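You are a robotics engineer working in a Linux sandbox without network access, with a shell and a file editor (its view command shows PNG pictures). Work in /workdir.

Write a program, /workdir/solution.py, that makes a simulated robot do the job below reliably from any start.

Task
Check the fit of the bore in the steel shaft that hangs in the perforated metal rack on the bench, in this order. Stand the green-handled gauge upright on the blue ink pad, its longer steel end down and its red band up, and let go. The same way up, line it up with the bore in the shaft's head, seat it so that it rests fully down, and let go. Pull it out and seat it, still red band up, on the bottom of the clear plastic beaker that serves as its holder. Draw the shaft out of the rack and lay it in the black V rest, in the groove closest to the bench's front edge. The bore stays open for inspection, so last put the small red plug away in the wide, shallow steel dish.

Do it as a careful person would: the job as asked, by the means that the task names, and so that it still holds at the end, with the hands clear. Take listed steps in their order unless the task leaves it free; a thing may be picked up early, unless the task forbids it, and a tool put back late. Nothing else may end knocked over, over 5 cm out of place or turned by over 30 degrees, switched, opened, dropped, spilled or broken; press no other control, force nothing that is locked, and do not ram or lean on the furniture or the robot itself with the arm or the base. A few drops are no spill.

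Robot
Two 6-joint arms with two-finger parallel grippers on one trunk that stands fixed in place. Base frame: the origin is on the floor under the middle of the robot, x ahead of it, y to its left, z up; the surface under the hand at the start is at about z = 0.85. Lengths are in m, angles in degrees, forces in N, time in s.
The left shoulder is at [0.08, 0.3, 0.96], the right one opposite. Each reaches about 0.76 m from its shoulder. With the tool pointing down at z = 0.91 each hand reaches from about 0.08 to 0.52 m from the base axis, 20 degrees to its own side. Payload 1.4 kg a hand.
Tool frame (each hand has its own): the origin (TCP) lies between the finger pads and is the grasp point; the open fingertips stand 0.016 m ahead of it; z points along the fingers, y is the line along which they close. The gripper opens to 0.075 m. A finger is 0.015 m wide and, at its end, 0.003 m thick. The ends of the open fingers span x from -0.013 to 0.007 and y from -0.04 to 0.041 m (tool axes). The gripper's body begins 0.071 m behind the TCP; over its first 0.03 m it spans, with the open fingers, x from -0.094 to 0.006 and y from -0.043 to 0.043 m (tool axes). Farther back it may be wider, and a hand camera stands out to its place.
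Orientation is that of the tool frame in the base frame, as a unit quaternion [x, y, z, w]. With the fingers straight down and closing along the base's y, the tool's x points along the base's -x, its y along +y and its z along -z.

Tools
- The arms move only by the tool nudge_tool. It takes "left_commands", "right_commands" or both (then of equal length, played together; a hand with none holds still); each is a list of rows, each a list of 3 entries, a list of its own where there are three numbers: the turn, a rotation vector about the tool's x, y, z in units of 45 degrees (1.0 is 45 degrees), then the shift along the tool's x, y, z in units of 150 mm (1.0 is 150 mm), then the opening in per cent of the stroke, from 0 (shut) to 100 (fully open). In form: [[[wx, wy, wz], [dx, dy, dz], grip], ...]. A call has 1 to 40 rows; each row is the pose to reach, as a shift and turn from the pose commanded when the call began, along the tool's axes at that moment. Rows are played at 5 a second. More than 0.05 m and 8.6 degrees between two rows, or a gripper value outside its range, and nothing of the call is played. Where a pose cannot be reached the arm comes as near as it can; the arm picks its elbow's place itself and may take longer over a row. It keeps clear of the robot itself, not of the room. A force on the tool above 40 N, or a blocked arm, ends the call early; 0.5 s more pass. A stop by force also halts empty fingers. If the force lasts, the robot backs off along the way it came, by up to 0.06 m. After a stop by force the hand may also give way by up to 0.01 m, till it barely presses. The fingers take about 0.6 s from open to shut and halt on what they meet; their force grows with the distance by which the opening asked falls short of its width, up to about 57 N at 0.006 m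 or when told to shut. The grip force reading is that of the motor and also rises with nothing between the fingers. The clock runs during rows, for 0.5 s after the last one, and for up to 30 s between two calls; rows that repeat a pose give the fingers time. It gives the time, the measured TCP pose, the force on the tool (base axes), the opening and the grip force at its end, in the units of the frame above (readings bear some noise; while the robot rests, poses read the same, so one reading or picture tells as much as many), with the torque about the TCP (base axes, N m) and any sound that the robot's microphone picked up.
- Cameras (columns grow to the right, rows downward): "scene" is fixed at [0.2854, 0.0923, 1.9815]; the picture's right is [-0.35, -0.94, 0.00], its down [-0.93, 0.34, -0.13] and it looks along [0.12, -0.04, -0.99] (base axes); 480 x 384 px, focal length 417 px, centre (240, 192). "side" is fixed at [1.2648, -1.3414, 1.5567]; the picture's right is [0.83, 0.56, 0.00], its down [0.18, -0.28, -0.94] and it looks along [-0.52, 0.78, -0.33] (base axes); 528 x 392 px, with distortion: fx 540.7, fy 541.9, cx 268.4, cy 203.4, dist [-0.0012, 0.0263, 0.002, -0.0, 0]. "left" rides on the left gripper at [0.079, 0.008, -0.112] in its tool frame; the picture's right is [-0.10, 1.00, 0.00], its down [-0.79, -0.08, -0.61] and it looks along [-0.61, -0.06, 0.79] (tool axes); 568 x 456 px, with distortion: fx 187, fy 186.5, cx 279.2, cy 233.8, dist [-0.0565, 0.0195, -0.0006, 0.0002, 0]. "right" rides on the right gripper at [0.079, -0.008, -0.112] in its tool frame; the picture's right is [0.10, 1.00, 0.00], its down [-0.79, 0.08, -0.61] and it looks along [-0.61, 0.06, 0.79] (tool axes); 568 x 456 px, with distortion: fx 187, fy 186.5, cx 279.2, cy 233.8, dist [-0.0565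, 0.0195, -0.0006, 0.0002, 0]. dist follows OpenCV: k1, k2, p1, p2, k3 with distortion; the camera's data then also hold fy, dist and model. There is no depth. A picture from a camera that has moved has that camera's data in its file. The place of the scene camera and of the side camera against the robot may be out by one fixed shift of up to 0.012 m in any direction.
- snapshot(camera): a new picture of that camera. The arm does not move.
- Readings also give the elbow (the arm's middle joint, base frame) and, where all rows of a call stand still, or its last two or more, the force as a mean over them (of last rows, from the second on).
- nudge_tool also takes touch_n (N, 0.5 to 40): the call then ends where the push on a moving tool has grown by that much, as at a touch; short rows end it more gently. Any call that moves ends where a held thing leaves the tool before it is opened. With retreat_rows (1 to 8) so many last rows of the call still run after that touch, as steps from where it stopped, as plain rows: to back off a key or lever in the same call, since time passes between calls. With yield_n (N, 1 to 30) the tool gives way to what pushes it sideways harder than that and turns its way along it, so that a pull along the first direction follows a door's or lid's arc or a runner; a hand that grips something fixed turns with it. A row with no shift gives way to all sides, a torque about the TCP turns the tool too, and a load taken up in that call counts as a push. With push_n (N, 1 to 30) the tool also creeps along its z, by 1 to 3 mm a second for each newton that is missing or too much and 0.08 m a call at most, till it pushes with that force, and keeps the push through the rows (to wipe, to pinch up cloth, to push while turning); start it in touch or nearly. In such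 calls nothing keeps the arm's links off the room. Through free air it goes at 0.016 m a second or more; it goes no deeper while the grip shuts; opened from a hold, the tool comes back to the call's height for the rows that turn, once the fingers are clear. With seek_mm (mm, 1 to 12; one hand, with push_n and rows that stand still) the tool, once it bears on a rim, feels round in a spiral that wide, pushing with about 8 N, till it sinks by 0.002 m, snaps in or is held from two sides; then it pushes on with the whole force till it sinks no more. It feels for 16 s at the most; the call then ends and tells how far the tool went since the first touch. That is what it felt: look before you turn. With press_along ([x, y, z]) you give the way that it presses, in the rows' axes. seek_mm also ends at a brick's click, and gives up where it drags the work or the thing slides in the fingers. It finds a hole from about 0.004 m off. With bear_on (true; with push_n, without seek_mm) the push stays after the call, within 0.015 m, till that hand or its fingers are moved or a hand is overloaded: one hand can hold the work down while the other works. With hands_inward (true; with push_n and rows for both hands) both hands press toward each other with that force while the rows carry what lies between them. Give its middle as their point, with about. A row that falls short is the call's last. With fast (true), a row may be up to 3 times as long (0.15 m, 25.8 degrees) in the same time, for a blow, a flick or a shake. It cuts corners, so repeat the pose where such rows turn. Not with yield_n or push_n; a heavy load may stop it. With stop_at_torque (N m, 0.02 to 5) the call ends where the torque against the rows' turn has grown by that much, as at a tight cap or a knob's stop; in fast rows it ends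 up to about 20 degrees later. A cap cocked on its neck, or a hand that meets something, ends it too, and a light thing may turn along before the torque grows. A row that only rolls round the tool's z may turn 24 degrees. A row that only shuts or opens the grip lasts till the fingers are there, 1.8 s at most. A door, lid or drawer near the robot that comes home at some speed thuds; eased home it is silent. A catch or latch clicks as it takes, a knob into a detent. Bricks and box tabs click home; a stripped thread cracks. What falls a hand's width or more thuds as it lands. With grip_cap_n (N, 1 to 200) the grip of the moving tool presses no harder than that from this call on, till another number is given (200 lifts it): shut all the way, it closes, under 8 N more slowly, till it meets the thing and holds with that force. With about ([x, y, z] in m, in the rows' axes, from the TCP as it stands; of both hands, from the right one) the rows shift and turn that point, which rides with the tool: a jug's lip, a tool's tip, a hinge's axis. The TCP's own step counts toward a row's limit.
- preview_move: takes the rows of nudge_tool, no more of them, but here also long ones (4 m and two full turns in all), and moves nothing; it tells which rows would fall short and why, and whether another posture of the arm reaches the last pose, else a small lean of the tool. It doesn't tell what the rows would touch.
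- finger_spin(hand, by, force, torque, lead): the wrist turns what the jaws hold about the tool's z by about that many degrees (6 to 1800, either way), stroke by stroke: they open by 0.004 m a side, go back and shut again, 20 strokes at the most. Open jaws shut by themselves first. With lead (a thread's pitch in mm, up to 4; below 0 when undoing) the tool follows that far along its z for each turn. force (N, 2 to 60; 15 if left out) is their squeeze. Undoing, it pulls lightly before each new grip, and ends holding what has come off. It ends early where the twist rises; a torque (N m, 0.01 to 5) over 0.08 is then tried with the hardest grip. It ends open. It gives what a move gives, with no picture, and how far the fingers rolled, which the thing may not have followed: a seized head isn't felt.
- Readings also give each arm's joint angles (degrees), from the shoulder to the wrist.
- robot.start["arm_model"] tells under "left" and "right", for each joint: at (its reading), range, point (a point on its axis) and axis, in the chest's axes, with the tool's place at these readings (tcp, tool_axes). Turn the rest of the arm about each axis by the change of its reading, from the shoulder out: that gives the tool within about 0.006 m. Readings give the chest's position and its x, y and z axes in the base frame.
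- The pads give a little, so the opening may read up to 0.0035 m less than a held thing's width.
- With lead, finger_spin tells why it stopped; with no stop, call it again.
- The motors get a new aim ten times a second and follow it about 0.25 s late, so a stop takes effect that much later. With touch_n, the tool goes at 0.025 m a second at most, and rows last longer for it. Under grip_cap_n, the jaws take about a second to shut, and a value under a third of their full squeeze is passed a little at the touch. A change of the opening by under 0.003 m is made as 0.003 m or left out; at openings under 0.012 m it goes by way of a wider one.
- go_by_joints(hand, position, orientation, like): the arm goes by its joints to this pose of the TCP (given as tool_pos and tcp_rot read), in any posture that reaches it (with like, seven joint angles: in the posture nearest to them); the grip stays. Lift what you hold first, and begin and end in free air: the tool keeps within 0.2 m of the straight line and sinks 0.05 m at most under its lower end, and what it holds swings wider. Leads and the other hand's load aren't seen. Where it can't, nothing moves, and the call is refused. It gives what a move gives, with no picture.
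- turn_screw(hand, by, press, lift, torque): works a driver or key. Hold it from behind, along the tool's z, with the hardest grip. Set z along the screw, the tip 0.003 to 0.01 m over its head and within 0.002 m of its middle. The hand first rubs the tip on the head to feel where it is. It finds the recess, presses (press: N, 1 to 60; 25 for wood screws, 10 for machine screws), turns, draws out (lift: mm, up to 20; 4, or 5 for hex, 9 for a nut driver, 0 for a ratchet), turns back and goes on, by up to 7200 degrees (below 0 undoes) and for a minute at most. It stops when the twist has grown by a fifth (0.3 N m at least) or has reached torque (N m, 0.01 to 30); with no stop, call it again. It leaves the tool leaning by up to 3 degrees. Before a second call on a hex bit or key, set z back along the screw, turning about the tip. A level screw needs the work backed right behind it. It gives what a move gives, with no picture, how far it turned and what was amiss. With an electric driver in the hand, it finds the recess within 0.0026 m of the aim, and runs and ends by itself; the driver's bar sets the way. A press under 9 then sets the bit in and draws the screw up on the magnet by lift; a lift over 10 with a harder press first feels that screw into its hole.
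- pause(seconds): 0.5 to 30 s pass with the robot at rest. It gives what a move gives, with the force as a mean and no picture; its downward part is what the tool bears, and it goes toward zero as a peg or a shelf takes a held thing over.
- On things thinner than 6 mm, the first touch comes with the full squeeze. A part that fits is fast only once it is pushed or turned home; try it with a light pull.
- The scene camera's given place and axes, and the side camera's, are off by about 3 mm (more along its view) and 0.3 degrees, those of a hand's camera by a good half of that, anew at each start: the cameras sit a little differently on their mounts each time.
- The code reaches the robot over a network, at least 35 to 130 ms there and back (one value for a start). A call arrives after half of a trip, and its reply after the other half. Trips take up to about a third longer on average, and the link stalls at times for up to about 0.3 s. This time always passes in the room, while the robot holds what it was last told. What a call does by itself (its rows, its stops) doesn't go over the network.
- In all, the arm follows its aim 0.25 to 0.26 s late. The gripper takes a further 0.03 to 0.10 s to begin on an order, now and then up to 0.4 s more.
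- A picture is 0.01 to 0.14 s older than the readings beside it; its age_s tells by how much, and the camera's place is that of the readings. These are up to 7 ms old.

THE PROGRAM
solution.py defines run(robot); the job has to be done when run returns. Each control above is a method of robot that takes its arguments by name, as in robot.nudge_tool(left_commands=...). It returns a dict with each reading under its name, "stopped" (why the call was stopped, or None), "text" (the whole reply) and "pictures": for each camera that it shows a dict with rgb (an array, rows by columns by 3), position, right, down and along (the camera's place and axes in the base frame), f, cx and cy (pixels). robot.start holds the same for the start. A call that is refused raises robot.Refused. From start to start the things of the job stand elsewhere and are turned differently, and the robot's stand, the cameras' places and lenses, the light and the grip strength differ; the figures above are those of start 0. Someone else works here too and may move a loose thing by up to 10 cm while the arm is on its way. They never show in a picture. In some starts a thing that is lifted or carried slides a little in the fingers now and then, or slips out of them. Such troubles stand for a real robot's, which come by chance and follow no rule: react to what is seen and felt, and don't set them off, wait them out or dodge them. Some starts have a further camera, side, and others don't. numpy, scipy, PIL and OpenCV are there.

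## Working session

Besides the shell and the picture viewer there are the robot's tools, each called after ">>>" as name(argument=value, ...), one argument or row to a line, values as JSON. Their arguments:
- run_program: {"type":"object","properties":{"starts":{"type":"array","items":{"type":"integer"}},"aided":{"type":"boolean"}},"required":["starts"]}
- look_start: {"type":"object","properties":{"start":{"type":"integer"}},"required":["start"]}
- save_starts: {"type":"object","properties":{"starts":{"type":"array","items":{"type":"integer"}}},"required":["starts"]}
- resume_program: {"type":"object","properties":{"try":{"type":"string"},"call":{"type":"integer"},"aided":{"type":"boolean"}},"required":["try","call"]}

Start 0 reads:
time: 0.0
left_tool_pos: [0.3991, 0.3031, 0.8859]
left_tcp_rot: [-0.001, 1.0, 0.003, 0.004]
left_ft_force: [0.1, 1.1, 0.4]
left_ft_torque: [0.06, -0.01, 0.01]
left_finger_gap: 0.075
left_finger_force: 0.0
left_joint angles: [-0.3, 26.7, 0.0, 93.1, 59.7, 90.3, -0.3]
left_elbow: [0.198, 0.3009, 1.1958]
right_tool_pos: [0.3996, -0.2981, 0.8846]
right_tcp_rot: [-0.004, 1.0, 0.0, 0.005]
right_ft_force: [0.7, -0.2, 0.2]
right_ft_torque: [0.02, 0.0, 0.0]
right_finger_gap: 0.075
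right_finger_force: 0.1
right_joint angles: [0.3, 26.8, 0.0, 93.2, 59.4, 90.0, -0.1]
right_elbow: [0.1991, -0.2991, 1.196]
chest position: [0.0001, 0.0001, 0.96]
chest axes: [[1.0, 0.0, 0.0], [0.0, 1.0, 0.0], [0.0, 0.0, 1.0]]
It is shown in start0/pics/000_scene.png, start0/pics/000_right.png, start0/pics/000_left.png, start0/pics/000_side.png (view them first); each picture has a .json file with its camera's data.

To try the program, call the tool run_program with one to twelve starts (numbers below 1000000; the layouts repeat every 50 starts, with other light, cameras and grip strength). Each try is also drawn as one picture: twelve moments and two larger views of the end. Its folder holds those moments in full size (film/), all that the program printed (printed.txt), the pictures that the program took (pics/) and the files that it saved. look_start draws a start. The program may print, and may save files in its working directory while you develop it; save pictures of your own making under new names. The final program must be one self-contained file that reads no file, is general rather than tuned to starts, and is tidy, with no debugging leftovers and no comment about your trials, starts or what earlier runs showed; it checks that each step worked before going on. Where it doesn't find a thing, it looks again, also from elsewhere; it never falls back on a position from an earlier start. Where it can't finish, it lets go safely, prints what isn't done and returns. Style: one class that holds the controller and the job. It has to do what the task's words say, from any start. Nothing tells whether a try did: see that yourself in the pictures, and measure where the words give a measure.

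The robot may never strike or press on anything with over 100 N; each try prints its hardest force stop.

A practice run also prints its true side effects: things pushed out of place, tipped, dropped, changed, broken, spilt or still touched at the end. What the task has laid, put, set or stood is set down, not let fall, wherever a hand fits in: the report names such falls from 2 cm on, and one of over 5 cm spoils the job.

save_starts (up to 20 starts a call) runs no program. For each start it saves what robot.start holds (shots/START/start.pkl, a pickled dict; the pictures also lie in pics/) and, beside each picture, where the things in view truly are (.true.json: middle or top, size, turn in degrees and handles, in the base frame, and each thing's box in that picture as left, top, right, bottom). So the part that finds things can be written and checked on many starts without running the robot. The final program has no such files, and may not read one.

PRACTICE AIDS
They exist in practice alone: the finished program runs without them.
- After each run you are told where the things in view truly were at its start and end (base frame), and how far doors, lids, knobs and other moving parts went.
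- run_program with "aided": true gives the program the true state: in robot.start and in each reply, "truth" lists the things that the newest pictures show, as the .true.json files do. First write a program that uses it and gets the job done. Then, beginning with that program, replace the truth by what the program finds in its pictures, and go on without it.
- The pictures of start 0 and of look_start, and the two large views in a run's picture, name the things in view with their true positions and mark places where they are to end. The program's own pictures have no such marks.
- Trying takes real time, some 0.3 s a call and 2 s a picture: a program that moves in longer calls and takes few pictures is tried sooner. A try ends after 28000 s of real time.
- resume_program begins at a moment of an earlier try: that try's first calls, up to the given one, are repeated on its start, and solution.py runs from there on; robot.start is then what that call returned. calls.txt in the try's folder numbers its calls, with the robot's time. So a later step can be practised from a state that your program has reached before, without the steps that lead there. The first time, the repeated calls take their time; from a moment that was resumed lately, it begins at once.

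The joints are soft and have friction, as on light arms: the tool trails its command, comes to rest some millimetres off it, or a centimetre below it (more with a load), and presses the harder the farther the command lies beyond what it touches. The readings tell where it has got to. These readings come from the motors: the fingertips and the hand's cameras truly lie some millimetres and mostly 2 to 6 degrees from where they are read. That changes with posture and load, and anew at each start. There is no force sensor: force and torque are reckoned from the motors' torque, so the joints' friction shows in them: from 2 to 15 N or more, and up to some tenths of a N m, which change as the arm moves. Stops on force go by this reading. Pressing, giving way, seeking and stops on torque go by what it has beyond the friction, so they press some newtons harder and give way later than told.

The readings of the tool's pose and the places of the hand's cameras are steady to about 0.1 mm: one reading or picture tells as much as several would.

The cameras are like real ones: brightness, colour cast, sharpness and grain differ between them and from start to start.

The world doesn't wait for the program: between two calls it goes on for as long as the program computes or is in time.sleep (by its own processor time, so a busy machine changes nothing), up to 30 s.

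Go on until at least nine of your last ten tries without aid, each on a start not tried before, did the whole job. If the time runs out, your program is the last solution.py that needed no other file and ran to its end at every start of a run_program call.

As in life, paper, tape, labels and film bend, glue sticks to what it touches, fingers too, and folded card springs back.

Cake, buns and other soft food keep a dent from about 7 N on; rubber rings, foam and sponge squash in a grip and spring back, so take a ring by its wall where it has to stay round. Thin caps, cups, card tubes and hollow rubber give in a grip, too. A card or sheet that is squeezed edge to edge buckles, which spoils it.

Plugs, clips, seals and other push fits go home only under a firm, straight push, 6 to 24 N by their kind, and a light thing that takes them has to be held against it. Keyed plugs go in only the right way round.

```bash
cd /workdir; ls -laR . | head -50; for f in start0/pics/*.json; do echo $f; cat $f; echo; done; nproc; free -g; python3 -c "import cv2, scipy, numpy; print(cv2.__version__, scipy.__version__, numpy.__version__)"; pip list 2>/dev/null
```

```text
.:
total 16
drwxr-xr-x  4 agent agent 4096 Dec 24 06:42 .
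drwxr-xr-x 22 root  root  4096 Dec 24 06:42 ..
drwxr-xr-x  2 agent agent 4096 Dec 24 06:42 pics
drwxr-xr-x  3 agent agent 4096 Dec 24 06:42 start0

./pics:
total 8
drwxr-xr-x 2 agent agent 4096 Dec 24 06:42 .
drwxr-xr-x 4 agent agent 4096 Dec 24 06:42 ..

./start0:
total 12
drwxr-xr-x 3 agent agent 4096 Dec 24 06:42 .
drwxr-xr-x 4 agent agent 4096 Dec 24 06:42 ..
drwxr-xr-x 2 agent agent 4096 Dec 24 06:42 pics

./start0/pics:
total 1344
drwxr-xr-x 2 agent agent   4096 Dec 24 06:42 .
drwxr-xr-x 3 agent agent   4096 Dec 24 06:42 ..
-rw-r--r-- 1 agent agent    277 Jan  1  1970 000_left.json
-rw-r--r-- 1 agent agent 382193 Jan  1  1970 000_left.png
-rw-r--r-- 1 agent agent    276 Jan  1  1970 000_right.json
-rw-r--r-- 1 agent agent 360742 Jan  1  1970 000_right.png
-rw-r--r-- 1 agent agent    197 Jan  1  1970 000_scene.json
-rw-r--r-- 1 agent agent 272827 Jan  1  1970 000_scene.png
-rw-r--r-- 1 agent agent    271 Jan  1  1970 000_side.json
-rw-r--r-- 1 agent agent 327557 Jan  1  1970 000_side.png
start0/pics/000_left.json
{"position": [0.3193, 0.3097, 0.9979], "right": [0.0969, 0.9953, 0.006], "down": [0.7803, -0.0796, 0.6203], "along": [0.6178, -0.0554, -0.7843], "f": 187.0, "cx": 279.2, "cy": 233.8, "fy": 186.5, "dist": [-0.0565, 0.0195, -0.0006, 0.0002, 0], "model": "radial", "age_s": 0.113}
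start0/pics/000_right.json
{"position": [0.319, -0.3063, 0.9958], "right": [-0.105, 0.9945, -0.0016], "down": [0.7793, 0.0832, 0.6211], "along": [0.6178, 0.064, -0.7837], "f": 187.0, "cx": 279.2, "cy": 233.8, "fy": 186.5, "dist": [-0.0565, 0.0195, -0.0006, 0.0002, 0], "model": "radial", "age_s": 0.118}
start0/pics/000_scene.json
{"position": [0.2854, 0.0923, 1.9815], "right": [-0.3473, -0.9377, 0.0], "down": [-0.93, 0.3445, -0.1281], "along": [0.1201, -0.0445, -0.9918], "f": 417.0, "cx": 240.0, "cy": 192.0, "age_s": 0.105}
start0/pics/000_side.json
{"position": [1.2648, -1.3414, 1.5567], "right": [0.8311, 0.5561, 0.0], "down": [0.1847, -0.276, -0.9433], "along": [-0.5245, 0.784, -0.3321], "f": 540.7, "cx": 268.4, "cy": 203.4, "fy": 541.9, "dist": [-0.0012, 0.0263, 0.002, -0.0, 0], "model": "radial", "age_s": 0.106}
2
               total        used        free      shared  buff/cache   available
Mem:               3           0           3           0           0           3
Swap:              0           0           0
4.12.0 1.16.1 2.3.5
```

View /workdir/start0/pics/000_scene.png

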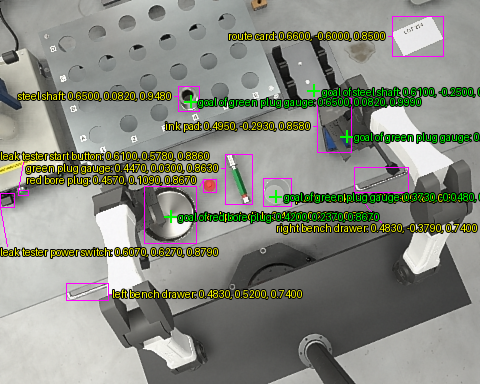

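View /workdir/start0/pics/000_right.png

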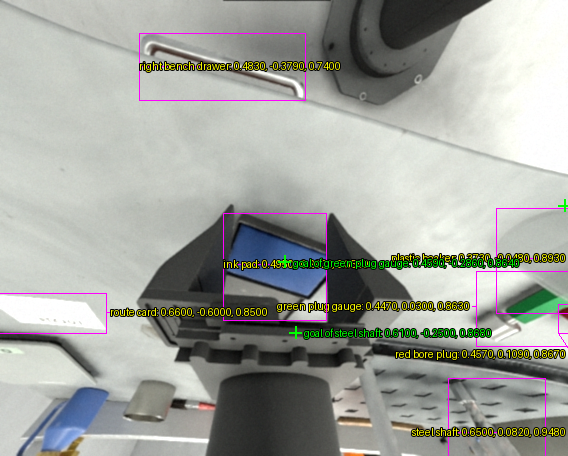

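View /workdir/start0/pics/000_left.png

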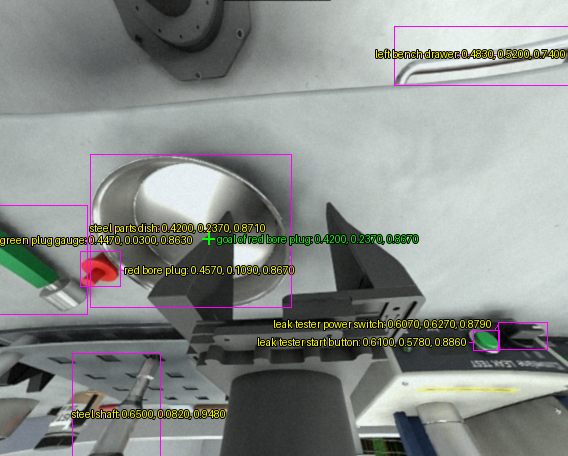

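View /workdir/start0/pics/000_side.png

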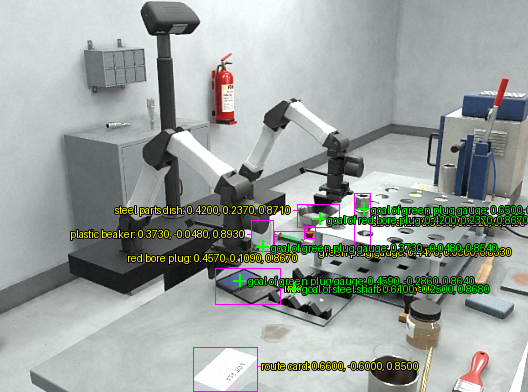

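>>> save_starts(
  starts=[0,1,2,3,4,5,6,7,8,9,10,11,12,13,14,15,16,17,18,19],
)

```text
shots/0: start.pkl, pics/000_scene.true.json, pics/000_right.true.json, pics/000_left.true.json, pics/000_side.true.json
shots/1: start.pkl, pics/000_scene.true.json, pics/000_right.true.json, pics/000_left.true.json, pics/000_side.true.json
shots/2: start.pkl, pics/000_scene.true.json, pics/000_right.true.json, pics/000_left.true.json, pics/000_side.true.json
shots/3: start.pkl, pics/000_scene.true.json, pics/000_right.true.json, pics/000_left.true.json, pics/000_side.true.json
shots/4: start.pkl, pics/000_scene.true.json, pics/000_right.true.json, pics/000_left.true.json, pics/000_side.true.json
shots/5: start.pkl, pics/000_scene.true.json, pics/000_right.true.json, pics/000_left.true.json, pics/000_side.true.json
shots/6: start.pkl, pics/000_scene.true.json, pics/000_right.true.json, pics/000_left.true.json, pics/000_side.true.json
shots/7: start.pkl, pics/000_scene.true.json, pics/000_right.true.json, pics/000_left.true.json, pics/000_side.true.json
shots/8: start.pkl, pics/000_scene.true.json, pics/000_right.true.json, pics/000_left.true.json, pics/000_side.true.json
shots/9: start.pkl, pics/000_scene.true.json, pics/000_right.true.json, pics/000_left.true.json, pics/000_side.true.json
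shots/10: start.pkl, pics/000_scene.true.json, pics/000_right.true.json, pics/000_left.true.json, pics/000_side.true.json
shots/11: start.pkl, pics/000_scene.true.json, pics/000_right.true.json, pics/000_left.true.json, pics/000_side.true.json
shots/12: start.pkl, pics/000_scene.true.json, pics/000_right.true.json, pics/000_left.true.json, pics/000_side.true.json
shots/13: start.pkl, pics/000_scene.true.json, pics/000_right.true.json, pics/000_left.true.json, pics/000_side.true.json
shots/14: start.pkl, pics/000_scene.true.json, pics/000_right.true.json, pics/000_left.true.json, pics/000_side.true.json
shots/15: start.pkl, pics/000_scene.true.json, pics/000_right.true.json, pics/000_left.true.json, pics/000_side.true.json
shots/16: start.pkl, pics/000_scene.true.json, pics/000_right.true.json, pics/000_left.true.json, pics/000_side.true.json
shots/17: start.pkl, pics/000_scene.true.json, pics/000_right.true.json, pics/000_left.true.json, pics/000_side.true.json
shots/18: start.pkl, pics/000_scene.true.json, pics/000_right.true.json, pics/000_left.true.json, pics/000_side.true.json
shots/19: start.pkl, pics/000_scene.true.json, pics/000_right.true.json, pics/000_left.true.json, pics/000_side.true.json
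```

```bash
cd /workdir; ls -R shots/0 shots/1 pics | head -60; cat shots/0/pics/000_scene.true.json; echo; python3 -c "
import pickle
d=pickle.load(open('shots/0/start.pkl','rb'))
for k,v in d.items():
    if k=='pictures':
        for c,p in v.items(): print(c,{a:(b if a!='rgb' else b.shape) for a,b in p.items()})
    else: print(k,':',v)
"
```

```text
pics:

shots/0:
pics
start.pkl

shots/0/pics:
000_left.json
000_left.png
000_left.true.json
000_right.json
000_right.png
000_right.true.json
000_scene.json
000_scene.png
000_scene.true.json
000_side.json
000_side.png
000_side.true.json

shots/1:
pics
start.pkl

shots/1/pics:
000_left.json
000_left.png
000_left.true.json
000_right.json
000_right.png
000_right.true.json
000_scene.json
000_scene.png
000_scene.true.json
000_side.json
000_side.png
000_side.true.json
{"time_s": 0.0, "things": [{"name": "green plug gauge", "centre": [0.447, 0.03, 0.863], "size": [0.028, 0.027, 0.137], "yaw": -90.0, "tilt": 90, "foot_top_z": [0.85, 0.877], "box": [225, 154, 252, 204]}, {"name": "ink pad", "top": [0.459, -0.286, 0.864], "size": [0.096, 0.058], "yaw": -101.0}, {"name": "shaft bore at A4", "top": [0.65, 0.082, 0.999], "size": [0.028, 0.028], "yaw": -90.0}, {"name": "beaker", "top": [0.373, -0.048, 0.854], "size": [0.041, 0.041], "yaw": -59.0}, {"name": "steel shaft", "centre": [0.65, 0.082, 0.948], "size": [0.047, 0.047, 0.18], "yaw": -16.0, "tilt": 0, "foot_top_z": [0.858, 1.038], "box": [178, 86, 199, 111]}, {"name": "black V rest front groove", "top": [0.61, -0.25, 0.868], "size": [0.19, 0.05], "yaw": -90.0}, {"name": "red bore plug", "centre": [0.457, 0.109, 0.867], "size": [0.034, 0.034, 0.034], "yaw": 150.0, "tilt": 0, "foot_top_z": [0.85, 0.884], "box": [203, 179, 216, 192]}, {"name": "steel parts dish", "centre": [0.42, 0.237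, 0.871], "size": [0.15, 0.146, 0.042], "yaw": 101.0, "tilt": 0, "foot_top_z": [0.85, 0.892], "box": [144, 186, 196, 243]}, {"name": "ink pad", "centre": [0.495, -0.293, 0.858], "size": [0.11, 0.144, 0.016], "yaw": -101.0, "tilt": 0, "foot_top_z": [0.85, 0.866], "box": [317, 98, 351, 152]}, {"name": "right bench drawer", "centre": [0.483, -0.379, 0.74], "handles": [[0.304, -0.38, 0.75]], "moves": "slides", "axis": [-1.0, 0.0, 0.0], "now": 0.0, "shut_open": [0.0, 0.34], "box": [354, 167, 408, 192]}, {"name": "plastic beaker", "centre": [0.373, -0.048, 0.893], "size": [0.068, 0.066, 0.085], "yaw": -59.0, "tilt": 0, "foot_top_z": [0.85, 0.935], "box": [263, 178, 291, 206]}, {"name": "left bench drawer", "centre": [0.483, 0.52, 0.74], "handles": [[0.304, 0.52, 0.75]], "moves": "slides", "axis": [-1.0, 0.0, 0.0], "now": 0.0, "shut_open": [0.0, 0.34], "box": [66, 283, 108, 300]}, {"name": "leak tester start button", "centre": [0.61, 0.578, 0.886], "handles": [[0.606, 0.578, 0.886]], "moves": "slides", "axis": [1.0, 0.0, 0.0], "now": -0.0, "shut_open": [0.0, 0.004], "box": [18, 190, 28, 195]}, {"name": "leak tester power switch", "centre": [0.607, 0.627, 0.879], "handles": [[0.602, 0.627, 0.879]], "moves": "turns", "axis": [1.0, 0.0, 0.0], "pivot": [0.619, 0.627, 0.879], "now": 0.0, "shut_open": [0.0, 90.0], "box": [0, 193, 14, 207]}, {"name": "route card", "centre": [0.66, -0.6, 0.85], "size": [0.127, 0.076, 0.0], "yaw": -86.0, "tilt": 0, "foot_top_z": [0.85, 0.85], "box": [392, 16, 443, 56]}]}
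stopped : None
text : time: 0.0
left_tool_pos: [0.3991, 0.3031, 0.8859]
left_tcp_rot: [-0.001, 1.0, 0.003, 0.004]
left_ft_force: [0.1, 1.1, 0.4]
left_ft_torque: [0.06, -0.01, 0.01]
left_finger_gap: 0.075
left_finger_force: 0.0
left_joint angles: [-0.3, 26.7, 0.0, 93.1, 59.7, 90.3, -0.3]
left_elbow: [0.198, 0.3009, 1.1958]
right_tool_pos: [0.3996, -0.2981, 0.8846]
right_tcp_rot: [-0.004, 1.0, 0.0, 0.005]
right_ft_force: [0.7, -0.2, 0.2]
right_ft_torque: [0.02, 0.0, 0.0]
right_finger_gap: 0.075
right_finger_force: 0.1
right_joint angles: [0.3, 26.8, 0.0, 93.2, 59.4, 90.0, -0.1]
right_elbow: [0.1991, -0.2991, 1.196]
chest position: [0.0001, 0.0001, 0.96]
chest axes: [[1.0, 0.0, 0.0], [0.0, 1.0, 0.0], [0.0, 0.0, 1.0]]
time : 0.0
left_tool_pos : [0.3991, 0.3031, 0.8859]
left_tcp_rot : [-0.001, 1.0, 0.003, 0.004]
left_ft_force : [0.1, 1.1, 0.4]
left_ft_torque : [0.06, -0.01, 0.01]
left_finger_gap : 0.075
left_finger_force : 0.0
left_joint angles : [-0.3, 26.7, 0.0, 93.1, 59.7, 90.3, -0.3]
left_elbow : [0.198, 0.3009, 1.1958]
right_tool_pos : [0.3996, -0.2981, 0.8846]
right_tcp_rot : [-0.004, 1.0, 0.0, 0.005]
right_ft_force : [0.7, -0.2, 0.2]
right_ft_torque : [0.02, 0.0, 0.0]
right_finger_gap : 0.075
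right_finger_force : 0.1
right_joint angles : [0.3, 26.8, 0.0, 93.2, 59.4, 90.0, -0.1]
right_elbow : [0.1991, -0.2991, 1.196]
chest position : [0.0001, 0.0001, 0.96]
chest axes : [[1.0, 0.0, 0.0], [0.0, 1.0, 0.0], [0.0, 0.0, 1.0]]
scene {'position': array([0.2854, 0.0923, 1.9815]), 'right': array([-0.3473, -0.9377,  0.    ]), 'down': array([-0.93  ,  0.3445, -0.1281]), 'along': array([ 0.1201, -0.0445, -0.9918]), 'f': 417.0, 'cx': 240.0, 'cy': 192.0, 'age_s': 0.105, 'rgb': (384, 480, 3)}
right {'position': array([ 0.319 , -0.3063,  0.9958]), 'right': array([-0.105 ,  0.9945, -0.0016]), 'down': array([0.7793, 0.0832, 0.6211]), 'along': array([ 0.6178,  0.064 , -0.7837]), 'f': 187.0, 'cx': 279.2, 'cy': 233.8, 'fy': 186.5, 'dist': array([-0.0565,  0.0195, -0.0006,  0.0002,  0.    ]), 'model': 'radial', 'age_s': 0.118, 'rgb': (456, 568, 3)}
left {'position': array([0.3193, 0.3097, 0.9979]), 'right': array([0.0969, 0.9953, 0.006 ]), 'down': array([ 0.7803, -0.0796,  0.6203]), 'along': array([ 0.6178, -0.0554, -0.7843]), 'f': 187.0, 'cx': 279.2, 'cy': 233.8, 'fy': 186.5, 'dist': array([-0.0565,  0.0195, -0.0006,  0.0002,  0.    ]), 'model': 'radial', 'age_s': 0.113, 'rgb': (456, 568, 3)}
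side {'position': array([ 1.2648, -1.3414,  1.5567]), 'right': array([0.8311, 0.5561, 0.    ]), 'down': array([ 0.1847, -0.276 , -0.9433]), 'along': array([-0.5245,  0.784 , -0.3321]), 'f': 540.7, 'cx': 268.4, 'cy': 203.4, 'fy': 541.9, 'dist': array([-0.0012,  0.0263,  0.002 , -0.    ,  0.    ]), 'model': 'radial', 'age_s': 0.106, 'rgb': (392, 528, 3)}
arm_model : {'left': {'at': [-0.33, 26.66, 0.0, 93.07, 59.75, 90.32, -0.28], 'range': [[-148.0, 173.0], [-88.0, 118.0], [0.0, 0.0], [2.0, 175.0], [-88.0, 88.0], [2.0, 178.0], [-118.0, 118.0]], 'point': [[0.06, 0.3, -0.0409], [0.08, 0.3001, 0.0], [0.08, 0.3001, 0.0], [0.1984, 0.3008, 0.2359], [0.4409, 0.3022, 0.1666], [0.4811, 0.3025, 0.0929], [0.4419, 0.3024, 0.0573]], 'axis': [[0.0, 0.0, -1.0], [-0.0058, 1.0, 0.0], [0.0, 0.0, 0.0], [-0.0058, 1.0, 0.0], [-0.0058, 1.0, 0.0], [0.9999, 0.0058, 0.0091], [-0.0091, -0.0057, 0.9999]], 'slides': [False, False, False, False, False, False, False], 'tcp': [0.3991, 0.3031, -0.0741], 'tool_axes': [[-1.0, -0.001, -0.0091], [-0.0011, 1.0, 0.0056], [0.0091, 0.0057, -0.9999]]}, 'right': {'at': [0.32, 26.76, 0.0, 93.23, 59.44, 89.98, -0.15], 'range': [[-148.0, 173.0], [-88.0, 118.0], [0.0, 0.0], [2.0, 175.0], [-88.0, 88.0], [2.0, 178.0], [-118.0, 118.0]], 'point': [[0.06, -0.3, -0.0409], [0.08, -0.2999, 0.0], [0.08, -0.2999, 0.0], [0.1989, -0.2992, 0.2357], [0.4411, -0.2978, 0.1652], [0.4813, -0.2976, 0.0916], [0.4421, -0.2978, 0.0559]], 'axis': [[0.0, 0.0, 1.0], [-0.0056, 1.0, 0.0], [0.0, 0.0, 0.0], [-0.0056, 1.0, 0.0], [-0.0056, 1.0, 0.0], [-0.9999, -0.0056, -0.0099], [0.0099, 0.0004, -1.0]], 'slides': [False, False, False, False, False, False, False], 'tcp': [0.3994, -0.2982, -0.0755], 'tool_axes': [[-0.9999, -0.0082, -0.0099], [-0.0082, 1.0, 0.0003], [0.0099, 0.0004, -1.0]]}}
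```

>>> save_starts(
  starts=[20,21,22,23,24,25,26,27,28,29,30,31,32,33,34,35,36,37,38,39],
)

```text
shots/20: start.pkl, pics/000_scene.true.json, pics/000_right.true.json, pics/000_left.true.json, pics/000_side.true.json
shots/21: start.pkl, pics/000_scene.true.json, pics/000_right.true.json, pics/000_left.true.json, pics/000_side.true.json
shots/22: start.pkl, pics/000_scene.true.json, pics/000_right.true.json, pics/000_left.true.json, pics/000_side.true.json
shots/23: start.pkl, pics/000_scene.true.json, pics/000_right.true.json, pics/000_left.true.json, pics/000_side.true.json
shots/24: start.pkl, pics/000_scene.true.json, pics/000_right.true.json, pics/000_left.true.json, pics/000_side.true.json
shots/25: start.pkl, pics/000_scene.true.json, pics/000_right.true.json, pics/000_left.true.json, pics/000_side.true.json
shots/26: start.pkl, pics/000_scene.true.json, pics/000_right.true.json, pics/000_left.true.json, pics/000_side.true.json
shots/27: start.pkl, pics/000_scene.true.json, pics/000_right.true.json, pics/000_left.true.json, pics/000_side.true.json
shots/28: start.pkl, pics/000_scene.true.json, pics/000_right.true.json, pics/000_left.true.json, pics/000_side.true.json
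shots/29: start.pkl, pics/000_scene.true.json, pics/000_right.true.json, pics/000_left.true.json, pics/000_side.true.json
shots/30: start.pkl, pics/000_scene.true.json, pics/000_right.true.json, pics/000_left.true.json, pics/000_side.true.json
shots/31: start.pkl, pics/000_scene.true.json, pics/000_right.true.json, pics/000_left.true.json, pics/000_side.true.json
shots/32: start.pkl, pics/000_scene.true.json, pics/000_right.true.json, pics/000_left.true.json, pics/000_side.true.json
shots/33: start.pkl, pics/000_scene.true.json, pics/000_right.true.json, pics/000_left.true.json, pics/000_side.true.json
shots/34: start.pkl, pics/000_scene.true.json, pics/000_right.true.json, pics/000_left.true.json, pics/000_side.true.json
shots/35: start.pkl, pics/000_scene.true.json, pics/000_right.true.json, pics/000_left.true.json, pics/000_side.true.json
shots/36: start.pkl, pics/000_scene.true.json, pics/000_right.true.json, pics/000_left.true.json, pics/000_side.true.json
shots/37: start.pkl, pics/000_scene.true.json, pics/000_right.true.json, pics/000_left.true.json, pics/000_side.true.json
shots/38: start.pkl, pics/000_scene.true.json, pics/000_right.true.json, pics/000_left.true.json, pics/000_side.true.json
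shots/39: start.pkl, pics/000_scene.true.json, pics/000_right.true.json, pics/000_left.true.json, pics/000_side.true.json
```

>>> save_starts(
  starts=[40,41,42,43,44,45,46,47,48,49],
)

```text
shots/40: start.pkl, pics/000_scene.true.json, pics/000_right.true.json, pics/000_left.true.json, pics/000_side.true.json
shots/41: start.pkl, pics/000_scene.true.json, pics/000_right.true.json, pics/000_left.true.json, pics/000_side.true.json
shots/42: start.pkl, pics/000_scene.true.json, pics/000_right.true.json, pics/000_left.true.json, pics/000_side.true.json
shots/43: start.pkl, pics/000_scene.true.json, pics/000_right.true.json, pics/000_left.true.json, pics/000_side.true.json
shots/44: start.pkl, pics/000_scene.true.json, pics/000_right.true.json, pics/000_left.true.json, pics/000_side.true.json
shots/45: start.pkl, pics/000_scene.true.json, pics/000_right.true.json, pics/000_left.true.json, pics/000_side.true.json
shots/46: start.pkl, pics/000_scene.true.json, pics/000_right.true.json, pics/000_left.true.json, pics/000_side.true.json
shots/47: start.pkl, pics/000_scene.true.json, pics/000_right.true.json, pics/000_left.true.json, pics/000_side.true.json
shots/48: start.pkl, pics/000_scene.true.json, pics/000_right.true.json, pics/000_left.true.json, pics/000_side.true.json
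shots/49: start.pkl, pics/000_scene.true.json, pics/000_right.true.json, pics/000_left.true.json, pics/000_side.true.json
```

```bash
cd /workdir; mkdir -p dev; cat > dev/table.py <<'E'
import json,glob,pickle,os
import numpy as np
for s in range(50):
    p=f'shots/{s}/start.pkl'
    if not os.path.exists(p): continue
    d=pickle.load(open(p,'rb'))
    T={}
    for f in glob.glob(f'shots/{s}/pics/*.true.json'):
        for t in json.load(open(f))['things']:
            n=t['name']+('_top' if 'top' in t else '')
            if n.startswith('shaft bore'): T['hole']=n[14:16]; n='bore'
            T[n]=t
    def g(n):
        t=T.get(n)
        if t is None: return 'none'
        c=t.get('centre',t.get('top'))
        return '%.3f,%6.3f,%.3f/%4d'%(*c,t['yaw'])
    print(s,'S' if 'side' in d['pictures'] else '-',T.get('hole'),'G',g('green plug gauge'),'P',g('ink pad_top'),'B',g('bore'),'K',g('beaker_top'),'V',g('black V rest front groove_top'),'R',g('red bore plug'),'D',g('steel parts dish'))
E
python3 dev/table.py
python3 - <<'E'
import cv2,numpy as np
ims=[cv2.imread(f'/workdir/shots/{s}/pics/000_scene.png') for s in range(12)]
print([i.shape for i in ims])
E
```

```text
0 S A4 G 0.447, 0.030,0.863/ -90 P 0.459,-0.286,0.864/-101 B 0.650, 0.082,0.999/ -90 K 0.373,-0.048,0.854/ -59 V 0.610,-0.250,0.868/ -90 R 0.457, 0.109,0.867/ 150 D 0.420, 0.237,0.871/ 101
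1 S A4 G 0.447,-0.020,0.863/ -90 P 0.501,-0.293,0.864/ 145 B 0.650, 0.032,0.999/ -90 K 0.391,-0.133,0.854/ -51 V 0.610,-0.300,0.868/ -90 R 0.437, 0.055,0.867/ -84 D 0.389, 0.259,0.871/   8
2 S A4 G 0.497,-0.020,0.863/ -90 P 0.491,-0.330,0.864/  43 B 0.700, 0.032,0.999/ -90 K 0.531,-0.128,0.854/ 135 V 0.660,-0.300,0.868/ -90 R 0.500, 0.069,0.867/-139 D 0.576, 0.286,0.871/ 115
3 S A4 G 0.447,-0.070,0.863/ -90 P 0.377,-0.420,0.864/ -74 B 0.650,-0.018,0.999/ -90 K 0.352,-0.235,0.854/ 178 V 0.610,-0.350,0.868/ -90 R 0.432, 0.012,0.867/ 112 D 0.399, 0.203,0.871/  21
4 S A4 G 0.447,-0.020,0.863/ -90 P 0.469,-0.275,0.864/ 135 B 0.650, 0.032,0.999/ -90 K 0.384,-0.114,0.854/ -48 V 0.610,-0.300,0.868/ -90 R 0.554, 0.176,0.867/  24 D 0.396, 0.286,0.871/-139
5 S A4 G 0.447,-0.070,0.863/ -90 P 0.419,-0.377,0.864/ 105 B 0.650,-0.018,0.999/ -90 K 0.526,-0.230,0.854/  -2 V 0.610,-0.350,0.868/ -90 R 0.561, 0.064,0.867/  39 D 0.385, 0.083,0.871/ -82
6 S A4 G 0.497,-0.020,0.863/ -90 P 0.551,-0.343,0.864/  99 B 0.700, 0.032,0.999/ -90 K 0.569,-0.164,0.854/  56 V 0.660,-0.300,0.868/ -90 R 0.614, 0.115,0.867/ -73 D 0.564, 0.322,0.871/ -79
7 S A4 G 0.447,-0.020,0.863/ -90 P 0.420,-0.348,0.864/  62 B 0.650, 0.032,0.999/ -90 K 0.541,-0.097,0.854/-102 V 0.610,-0.300,0.868/ -90 R 0.435, 0.042,0.867/ -77 D 0.458, 0.273,0.871/ 106
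8 S A4 G 0.447,-0.070,0.863/ -90 P 0.523,-0.425,0.864/  92 B 0.650,-0.018,0.999/ -90 K 0.528,-0.217,0.854/-159 V 0.610,-0.350,0.868/ -90 R 0.501, 0.061,0.867/-165 D 0.389, 0.256,0.871/ -17
9 S A4 G 0.447,-0.020,0.863/ -90 P 0.443,-0.251,0.864/ 163 B 0.650, 0.032,0.999/ -90 K 0.534,-0.093,0.854/  13 V 0.610,-0.300,0.868/ -90 R 0.402, 0.082,0.867/-136 D 0.482, 0.347,0.871/  91
10 S A4 G 0.447,-0.020,0.863/ -90 P 0.503,-0.211,0.864/ 123 B 0.650, 0.032,0.999/ -90 K 0.519,-0.092,0.854/ -87 V 0.610,-0.300,0.868/ -90 R 0.535, 0.208,0.867/ -68 D 0.379, 0.142,0.871/   3
11 S A4 G 0.447,-0.070,0.863/ -90 P 0.454,-0.319,0.864/  98 B 0.650,-0.018,0.999/ -90 K 0.442,-0.167,0.854/  21 V 0.610,-0.350,0.868/ -90 R 0.560, 0.048,0.867/  31 D 0.418, 0.044,0.871/ 175
12 S A4 G 0.497,-0.070,0.863/ -90 P 0.568,-0.358,0.864/ 132 B 0.700,-0.018,0.999/ -90 K 0.572,-0.168,0.854/ -77 V 0.660,-0.350,0.868/ -90 R 0.516,-0.013,0.867/ 128 D 0.521, 0.257,0.871/   0
13 S A4 G 0.497,-0.020,0.863/ -90 P 0.499,-0.379,0.864/ -43 B 0.700, 0.032,0.999/ -90 K 0.406,-0.129,0.854/  -2 V 0.660,-0.300,0.868/ -90 R 0.616, 0.018,0.867/-155 D 0.489, 0.202,0.871/  40
14 S A4 G 0.497, 0.030,0.863/ -90 P 0.509,-0.335,0.864/ -22 B 0.700, 0.082,0.999/ -90 K 0.553,-0.072,0.854/-128 V 0.660,-0.250,0.868/ -90 R 0.482, 0.082,0.867/   6 D 0.554, 0.349,0.871/ 151
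15 S A4 G 0.497,-0.070,0.863/ -90 P 0.560,-0.501,0.864/   2 B 0.700,-0.018,0.999/ -90 K 0.442,-0.310,0.854/ 128 V 0.660,-0.350,0.868/ -90 R 0.622, 0.044,0.867/  81 D 0.488, 0.247,0.871/  12
16 S A4 G 0.447, 0.080,0.863/ -90 P 0.427,-0.293,0.864/ -74 B 0.650, 0.132,0.999/ -90 K 0.481,-0.014,0.854/ -92 V 0.610,-0.200,0.868/ -90 R 0.465, 0.253,0.867/  34 D 0.416, 0.403,0.871/-101
17 S A4 G 0.497, 0.030,0.863/ -90 P 0.482,-0.375,0.864/ -13 B 0.700, 0.082,0.999/ -90 K 0.484,-0.103,0.854/ -59 V 0.660,-0.250,0.868/ -90 R 0.629, 0.194,0.867/   6 D 0.478, 0.395,0.871/  -4
18 S A4 G 0.397,-0.070,0.863/ -90 P 0.372,-0.449,0.864/  41 B 0.600,-0.018,0.999/ -90 K 0.351,-0.248,0.854/ -32 V 0.560,-0.350,0.868/ -90 R 0.507,-0.037,0.867/ -87 D 0.457, 0.176,0.871/   2
19 S A4 G 0.447, 0.080,0.863/ -90 P 0.359,-0.228,0.864/ -56 B 0.650, 0.132,0.999/ -90 K 0.553,-0.060,0.854/  74 V 0.610,-0.200,0.868/ -90 R 0.394, 0.130,0.867/ 157 D 0.419, 0.334,0.871/  78
20 S A4 G 0.447, 0.030,0.863/ -90 P 0.422,-0.285,0.864/-143 B 0.650, 0.082,0.999/ -90 K 0.400,-0.133,0.854/ -97 V 0.610,-0.250,0.868/ -90 R 0.542, 0.254,0.867/-118 D 0.397, 0.381,0.871/ -76
21 S A4 G 0.397,-0.020,0.863/ -90 P 0.396,-0.201,0.864/  94 B 0.600, 0.032,0.999/ -90 K 0.511,-0.166,0.854/ -31 V 0.560,-0.300,0.868/ -90 R 0.412, 0.030,0.867/-166 D 0.439, 0.178,0.871/ 177
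22 S A4 G 0.447,-0.020,0.863/ -90 P 0.502,-0.410,0.864/  71 B 0.650, 0.032,0.999/ -90 K 0.398,-0.127,0.854/-127 V 0.610,-0.300,0.868/ -90 R 0.490,-0.064,0.867/  93 D 0.472, 0.335,0.871/-149
23 S A4 G 0.447,-0.070,0.863/ -90 P 0.393,-0.398,0.864/ -56 B 0.650,-0.018,0.999/ -90 K 0.443,-0.230,0.854/  14 V 0.610,-0.350,0.868/ -90 R 0.558, 0.023,0.867/ -70 D 0.450, 0.224,0.871/-175
24 S A4 G 0.447,-0.020,0.863/ -90 P 0.430,-0.349,0.864/-132 B 0.650, 0.032,0.999/ -90 K 0.466,-0.134,0.854/ 153 V 0.610,-0.300,0.868/ -90 R 0.551, 0.069,0.867/  -1 D 0.390, 0.099,0.871/  -2
25 S A4 G 0.497,-0.020,0.863/ -90 P 0.461,-0.436,0.864/ -53 B 0.700, 0.032,0.999/ -90 K 0.465,-0.120,0.854/ -52 V 0.660,-0.300,0.868/ -90 R 0.467, 0.061,0.867/   0 D 0.553, 0.205,0.871/-124
26 S A4 G 0.497, 0.030,0.863/ -90 P 0.522,-0.296,0.864/  53 B 0.700, 0.082,0.999/ -90 K 0.419,-0.114,0.854/-149 V 0.660,-0.250,0.868/ -90 R 0.528, 0.141,0.867/ 106 D 0.450, 0.258,0.871/   0
27 S A4 G 0.447,-0.020,0.863/ -90 P 0.498,-0.372,0.864/-163 B 0.650, 0.032,0.999/ -90 K 0.391,-0.149,0.854/ 108 V 0.610,-0.300,0.868/ -90 R 0.455, 0.038,0.867/ -66 D 0.455, 0.291,0.871/ -49
28 S A4 G 0.447, 0.030,0.863/ -90 P 0.378,-0.260,0.864/  11 B 0.650, 0.082,0.999/ -90 K 0.530,-0.251,0.854/-144 V 0.610,-0.250,0.868/ -90 R 0.560, 0.088,0.867/  85 D 0.443, 0.400,0.871/ 152
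29 S A4 G 0.447,-0.070,0.863/ -90 P 0.388,-0.471,0.864/ -47 B 0.650,-0.018,0.999/ -90 K 0.472,-0.232,0.854/ 118 V 0.610,-0.350,0.868/ -90 R 0.385, 0.033,0.867/-131 D 0.407, 0.289,0.871/ 170
30 S A4 G 0.447, 0.030,0.863/ -90 P 0.456,-0.286,0.864/  40 B 0.650, 0.082,0.999/ -90 K 0.406,-0.106,0.854/ 130 V 0.610,-0.250,0.868/ -90 R 0.396, 0.090,0.867/ 156 D 0.498, 0.247,0.871/-180
31 S A4 G 0.497, 0.030,0.863/ -90 P 0.495,-0.281,0.864/  -3 B 0.700, 0.082,0.999/ -90 K 0.552,-0.058,0.854/-169 V 0.660,-0.250,0.868/ -90 R 0.450, 0.116,0.867/ -66 D 0.461, 0.361,0.871/ -25
32 S A4 G 0.447,-0.020,0.863/ -90 P 0.502,-0.381,0.864/ 139 B 0.650, 0.032,0.999/ -90 K 0.358,-0.142,0.854/-114 V 0.610,-0.300,0.868/ -90 R 0.474, 0.036,0.867/-124 D 0.460, 0.194,0.871/ -14
33 S A4 G 0.447, 0.030,0.863/ -90 P 0.408,-0.255,0.864/ -89 B 0.650, 0.082,0.999/ -90 K 0.366,-0.080,0.854/ 162 V 0.610,-0.250,0.868/ -90 R 0.548, 0.089,0.867/  40 D 0.494, 0.364,0.871/ -68
34 S A4 G 0.497, 0.030,0.863/ -90 P 0.421,-0.269,0.864/ -23 B 0.700, 0.082,0.999/ -90 K 0.596,-0.110,0.854/ 106 V 0.660,-0.250,0.868/ -90 R 0.451, 0.128,0.867/ -97 D 0.457, 0.278,0.871/ -74
35 S A4 G 0.397,-0.020,0.863/ -90 P 0.425,-0.379,0.864/  -5 B 0.600, 0.032,0.999/ -90 K 0.430,-0.159,0.854/  41 V 0.560,-0.300,0.868/ -90 R 0.376, 0.035,0.867/ -42 D 0.442, 0.294,0.871/  64
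36 S A4 G 0.447,-0.070,0.863/ -90 P 0.491,-0.403,0.864/  26 B 0.650,-0.018,0.999/ -90 K 0.476,-0.188,0.854/ -15 V 0.610,-0.350,0.868/ -90 R 0.549, 0.006,0.867/-126 D 0.397, 0.052,0.871/ -89
37 S A4 G 0.497, 0.030,0.863/ -90 P 0.467,-0.374,0.864/  53 B 0.700, 0.082,0.999/ -90 K 0.444,-0.077,0.854/  63 V 0.660,-0.250,0.868/ -90 R 0.555, 0.098,0.867/ 166 D 0.464, 0.386,0.871/ 130
38 S A4 G 0.547,-0.020,0.863/ -90 P 0.466,-0.321,0.864/ 179 B 0.750, 0.032,0.999/ -90 K 0.488,-0.155,0.854/-130 V 0.710,-0.300,0.868/ -90 R 0.649,-0.036,0.867/ 178 D 0.553, 0.253,0.871/ 157
39 S A4 G 0.447, 0.080,0.863/ -90 P 0.448,-0.309,0.864/   4 B 0.650, 0.132,0.999/ -90 K 0.429,-0.113,0.854/ -77 V 0.610,-0.200,0.868/ -90 R 0.559, 0.137,0.867/-117 D 0.438, 0.344,0.871/ 139
40 S A4 G 0.497,-0.020,0.863/ -90 P 0.461,-0.307,0.864/  87 B 0.700, 0.032,0.999/ -90 K 0.570,-0.188,0.854/ 164 V 0.660,-0.300,0.868/ -90 R 0.470, 0.048,0.867/  -8 D 0.572, 0.313,0.871/ -51
41 S A4 G 0.447,-0.070,0.863/ -90 P 0.494,-0.383,0.864/  87 B 0.650,-0.018,0.999/ -90 K 0.433,-0.219,0.854/   8 V 0.610,-0.350,0.868/ -90 R 0.493, 0.155,0.867/-150 D 0.460, 0.271,0.871/  89
42 S A4 G 0.447,-0.070,0.863/ -90 P 0.498,-0.396,0.864/ 122 B 0.650,-0.018,0.999/ -90 K 0.402,-0.162,0.854/ 109 V 0.610,-0.350,0.868/ -90 R 0.555,-0.035,0.867/ 110 D 0.391, 0.229,0.871/-110
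43 S A4 G 0.497, 0.030,0.863/ -90 P 0.511,-0.343,0.864/  56 B 0.700, 0.082,0.999/ -90 K 0.590,-0.177,0.854/ 135 V 0.660,-0.250,0.868/ -90 R 0.452, 0.093,0.867/ 133 D 0.525, 0.341,0.871/ 145
44 S A4 G 0.397,-0.070,0.863/ -90 P 0.418,-0.400,0.864/  84 B 0.600,-0.018,0.999/ -90 K 0.407,-0.179,0.854/  18 V 0.560,-0.350,0.868/ -90 R 0.511,-0.088,0.867/ -53 D 0.368, 0.127,0.871/ -58
45 S A4 G 0.447,-0.020,0.863/ -90 P 0.467,-0.380,0.864/  -3 B 0.650, 0.032,0.999/ -90 K 0.528,-0.135,0.854/  38 V 0.610,-0.300,0.868/ -90 R 0.554, 0.032,0.867/   1 D 0.392, 0.220,0.871/-157
46 S A4 G 0.447, 0.030,0.863/ -90 P 0.484,-0.293,0.864/ 171 B 0.650, 0.082,0.999/ -90 K 0.549,-0.179,0.854/  18 V 0.610,-0.250,0.868/ -90 R 0.474, 0.102,0.867/ 154 D 0.450, 0.356,0.871/ -47
47 S A4 G 0.547,-0.020,0.863/ -90 P 0.448,-0.391,0.864/ -69 B 0.750, 0.032,0.999/ -90 K 0.489,-0.116,0.854/ -68 V 0.710,-0.300,0.868/ -90 R 0.680,-0.071,0.867/ 166 D 0.591, 0.338,0.871/  26
48 S A4 G 0.447, 0.030,0.863/ -90 P 0.453,-0.278,0.864/  99 B 0.650, 0.082,0.999/ -90 K 0.352,-0.080,0.854/  85 V 0.610,-0.250,0.868/ -90 R 0.502, 0.134,0.867/  68 D 0.458, 0.271,0.871/ -28
49 S A4 G 0.447,-0.020,0.863/ -90 P 0.536,-0.387,0.864/ 106 B 0.650, 0.032,0.999/ -90 K 0.526,-0.113,0.854/ -80 V 0.610,-0.300,0.868/ -90 R 0.573, 0.095,0.867/ 131 D 0.408, 0.177,0.871/  79
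[(384, 480, 3), (384, 480, 3), (384, 480, 3), (384, 480, 3), (384, 480, 3), (384, 480, 3), (384, 480, 3), (384, 480, 3), (384, 480, 3), (384, 480, 3), (384, 480, 3), (384, 480, 3)]
```

```bash
cd /workdir; cat > dev/mont.py <<'E'
import cv2,numpy as np,sys
def mont(ims,cols,scale=1):
    ims=[cv2.resize(i,None,fx=scale,fy=scale,interpolation=cv2.INTER_CUBIC) if scale!=1 else i for i in ims]
    h=max(i.shape[0] for i in ims); w=max(i.shape[1] for i in ims)
    rows=(len(ims)+cols-1)//cols
    out=np.zeros((rows*h,cols*w,3),np.uint8)
    for k,i in enumerate(ims):
        out[k//cols*h:k//cols*h+i.shape[0],k%cols*w:k%cols*w+i.shape[1]]=i
    return out
if __name__=='__main__':
    out,cols,scale=sys.argv[1],int(sys.argv[2]),float(sys.argv[3])
    cv2.imwrite(out,mont([cv2.imread(f) for f in sys.argv[4:]],cols,scale))
E
mkdir -p v; python3 dev/mont.py v/a.png 1 3 shots/0/pics/000_scene.png; python3 dev/mont.py v/b.png 1 3 shots/0/pics/000_side.png;  python3 dev/mont.py v/c.png 3 1.2 shots/{1,2,3,4,5,6,7,8,9}/pics/000_scene.png
```

```text
(no output)
```

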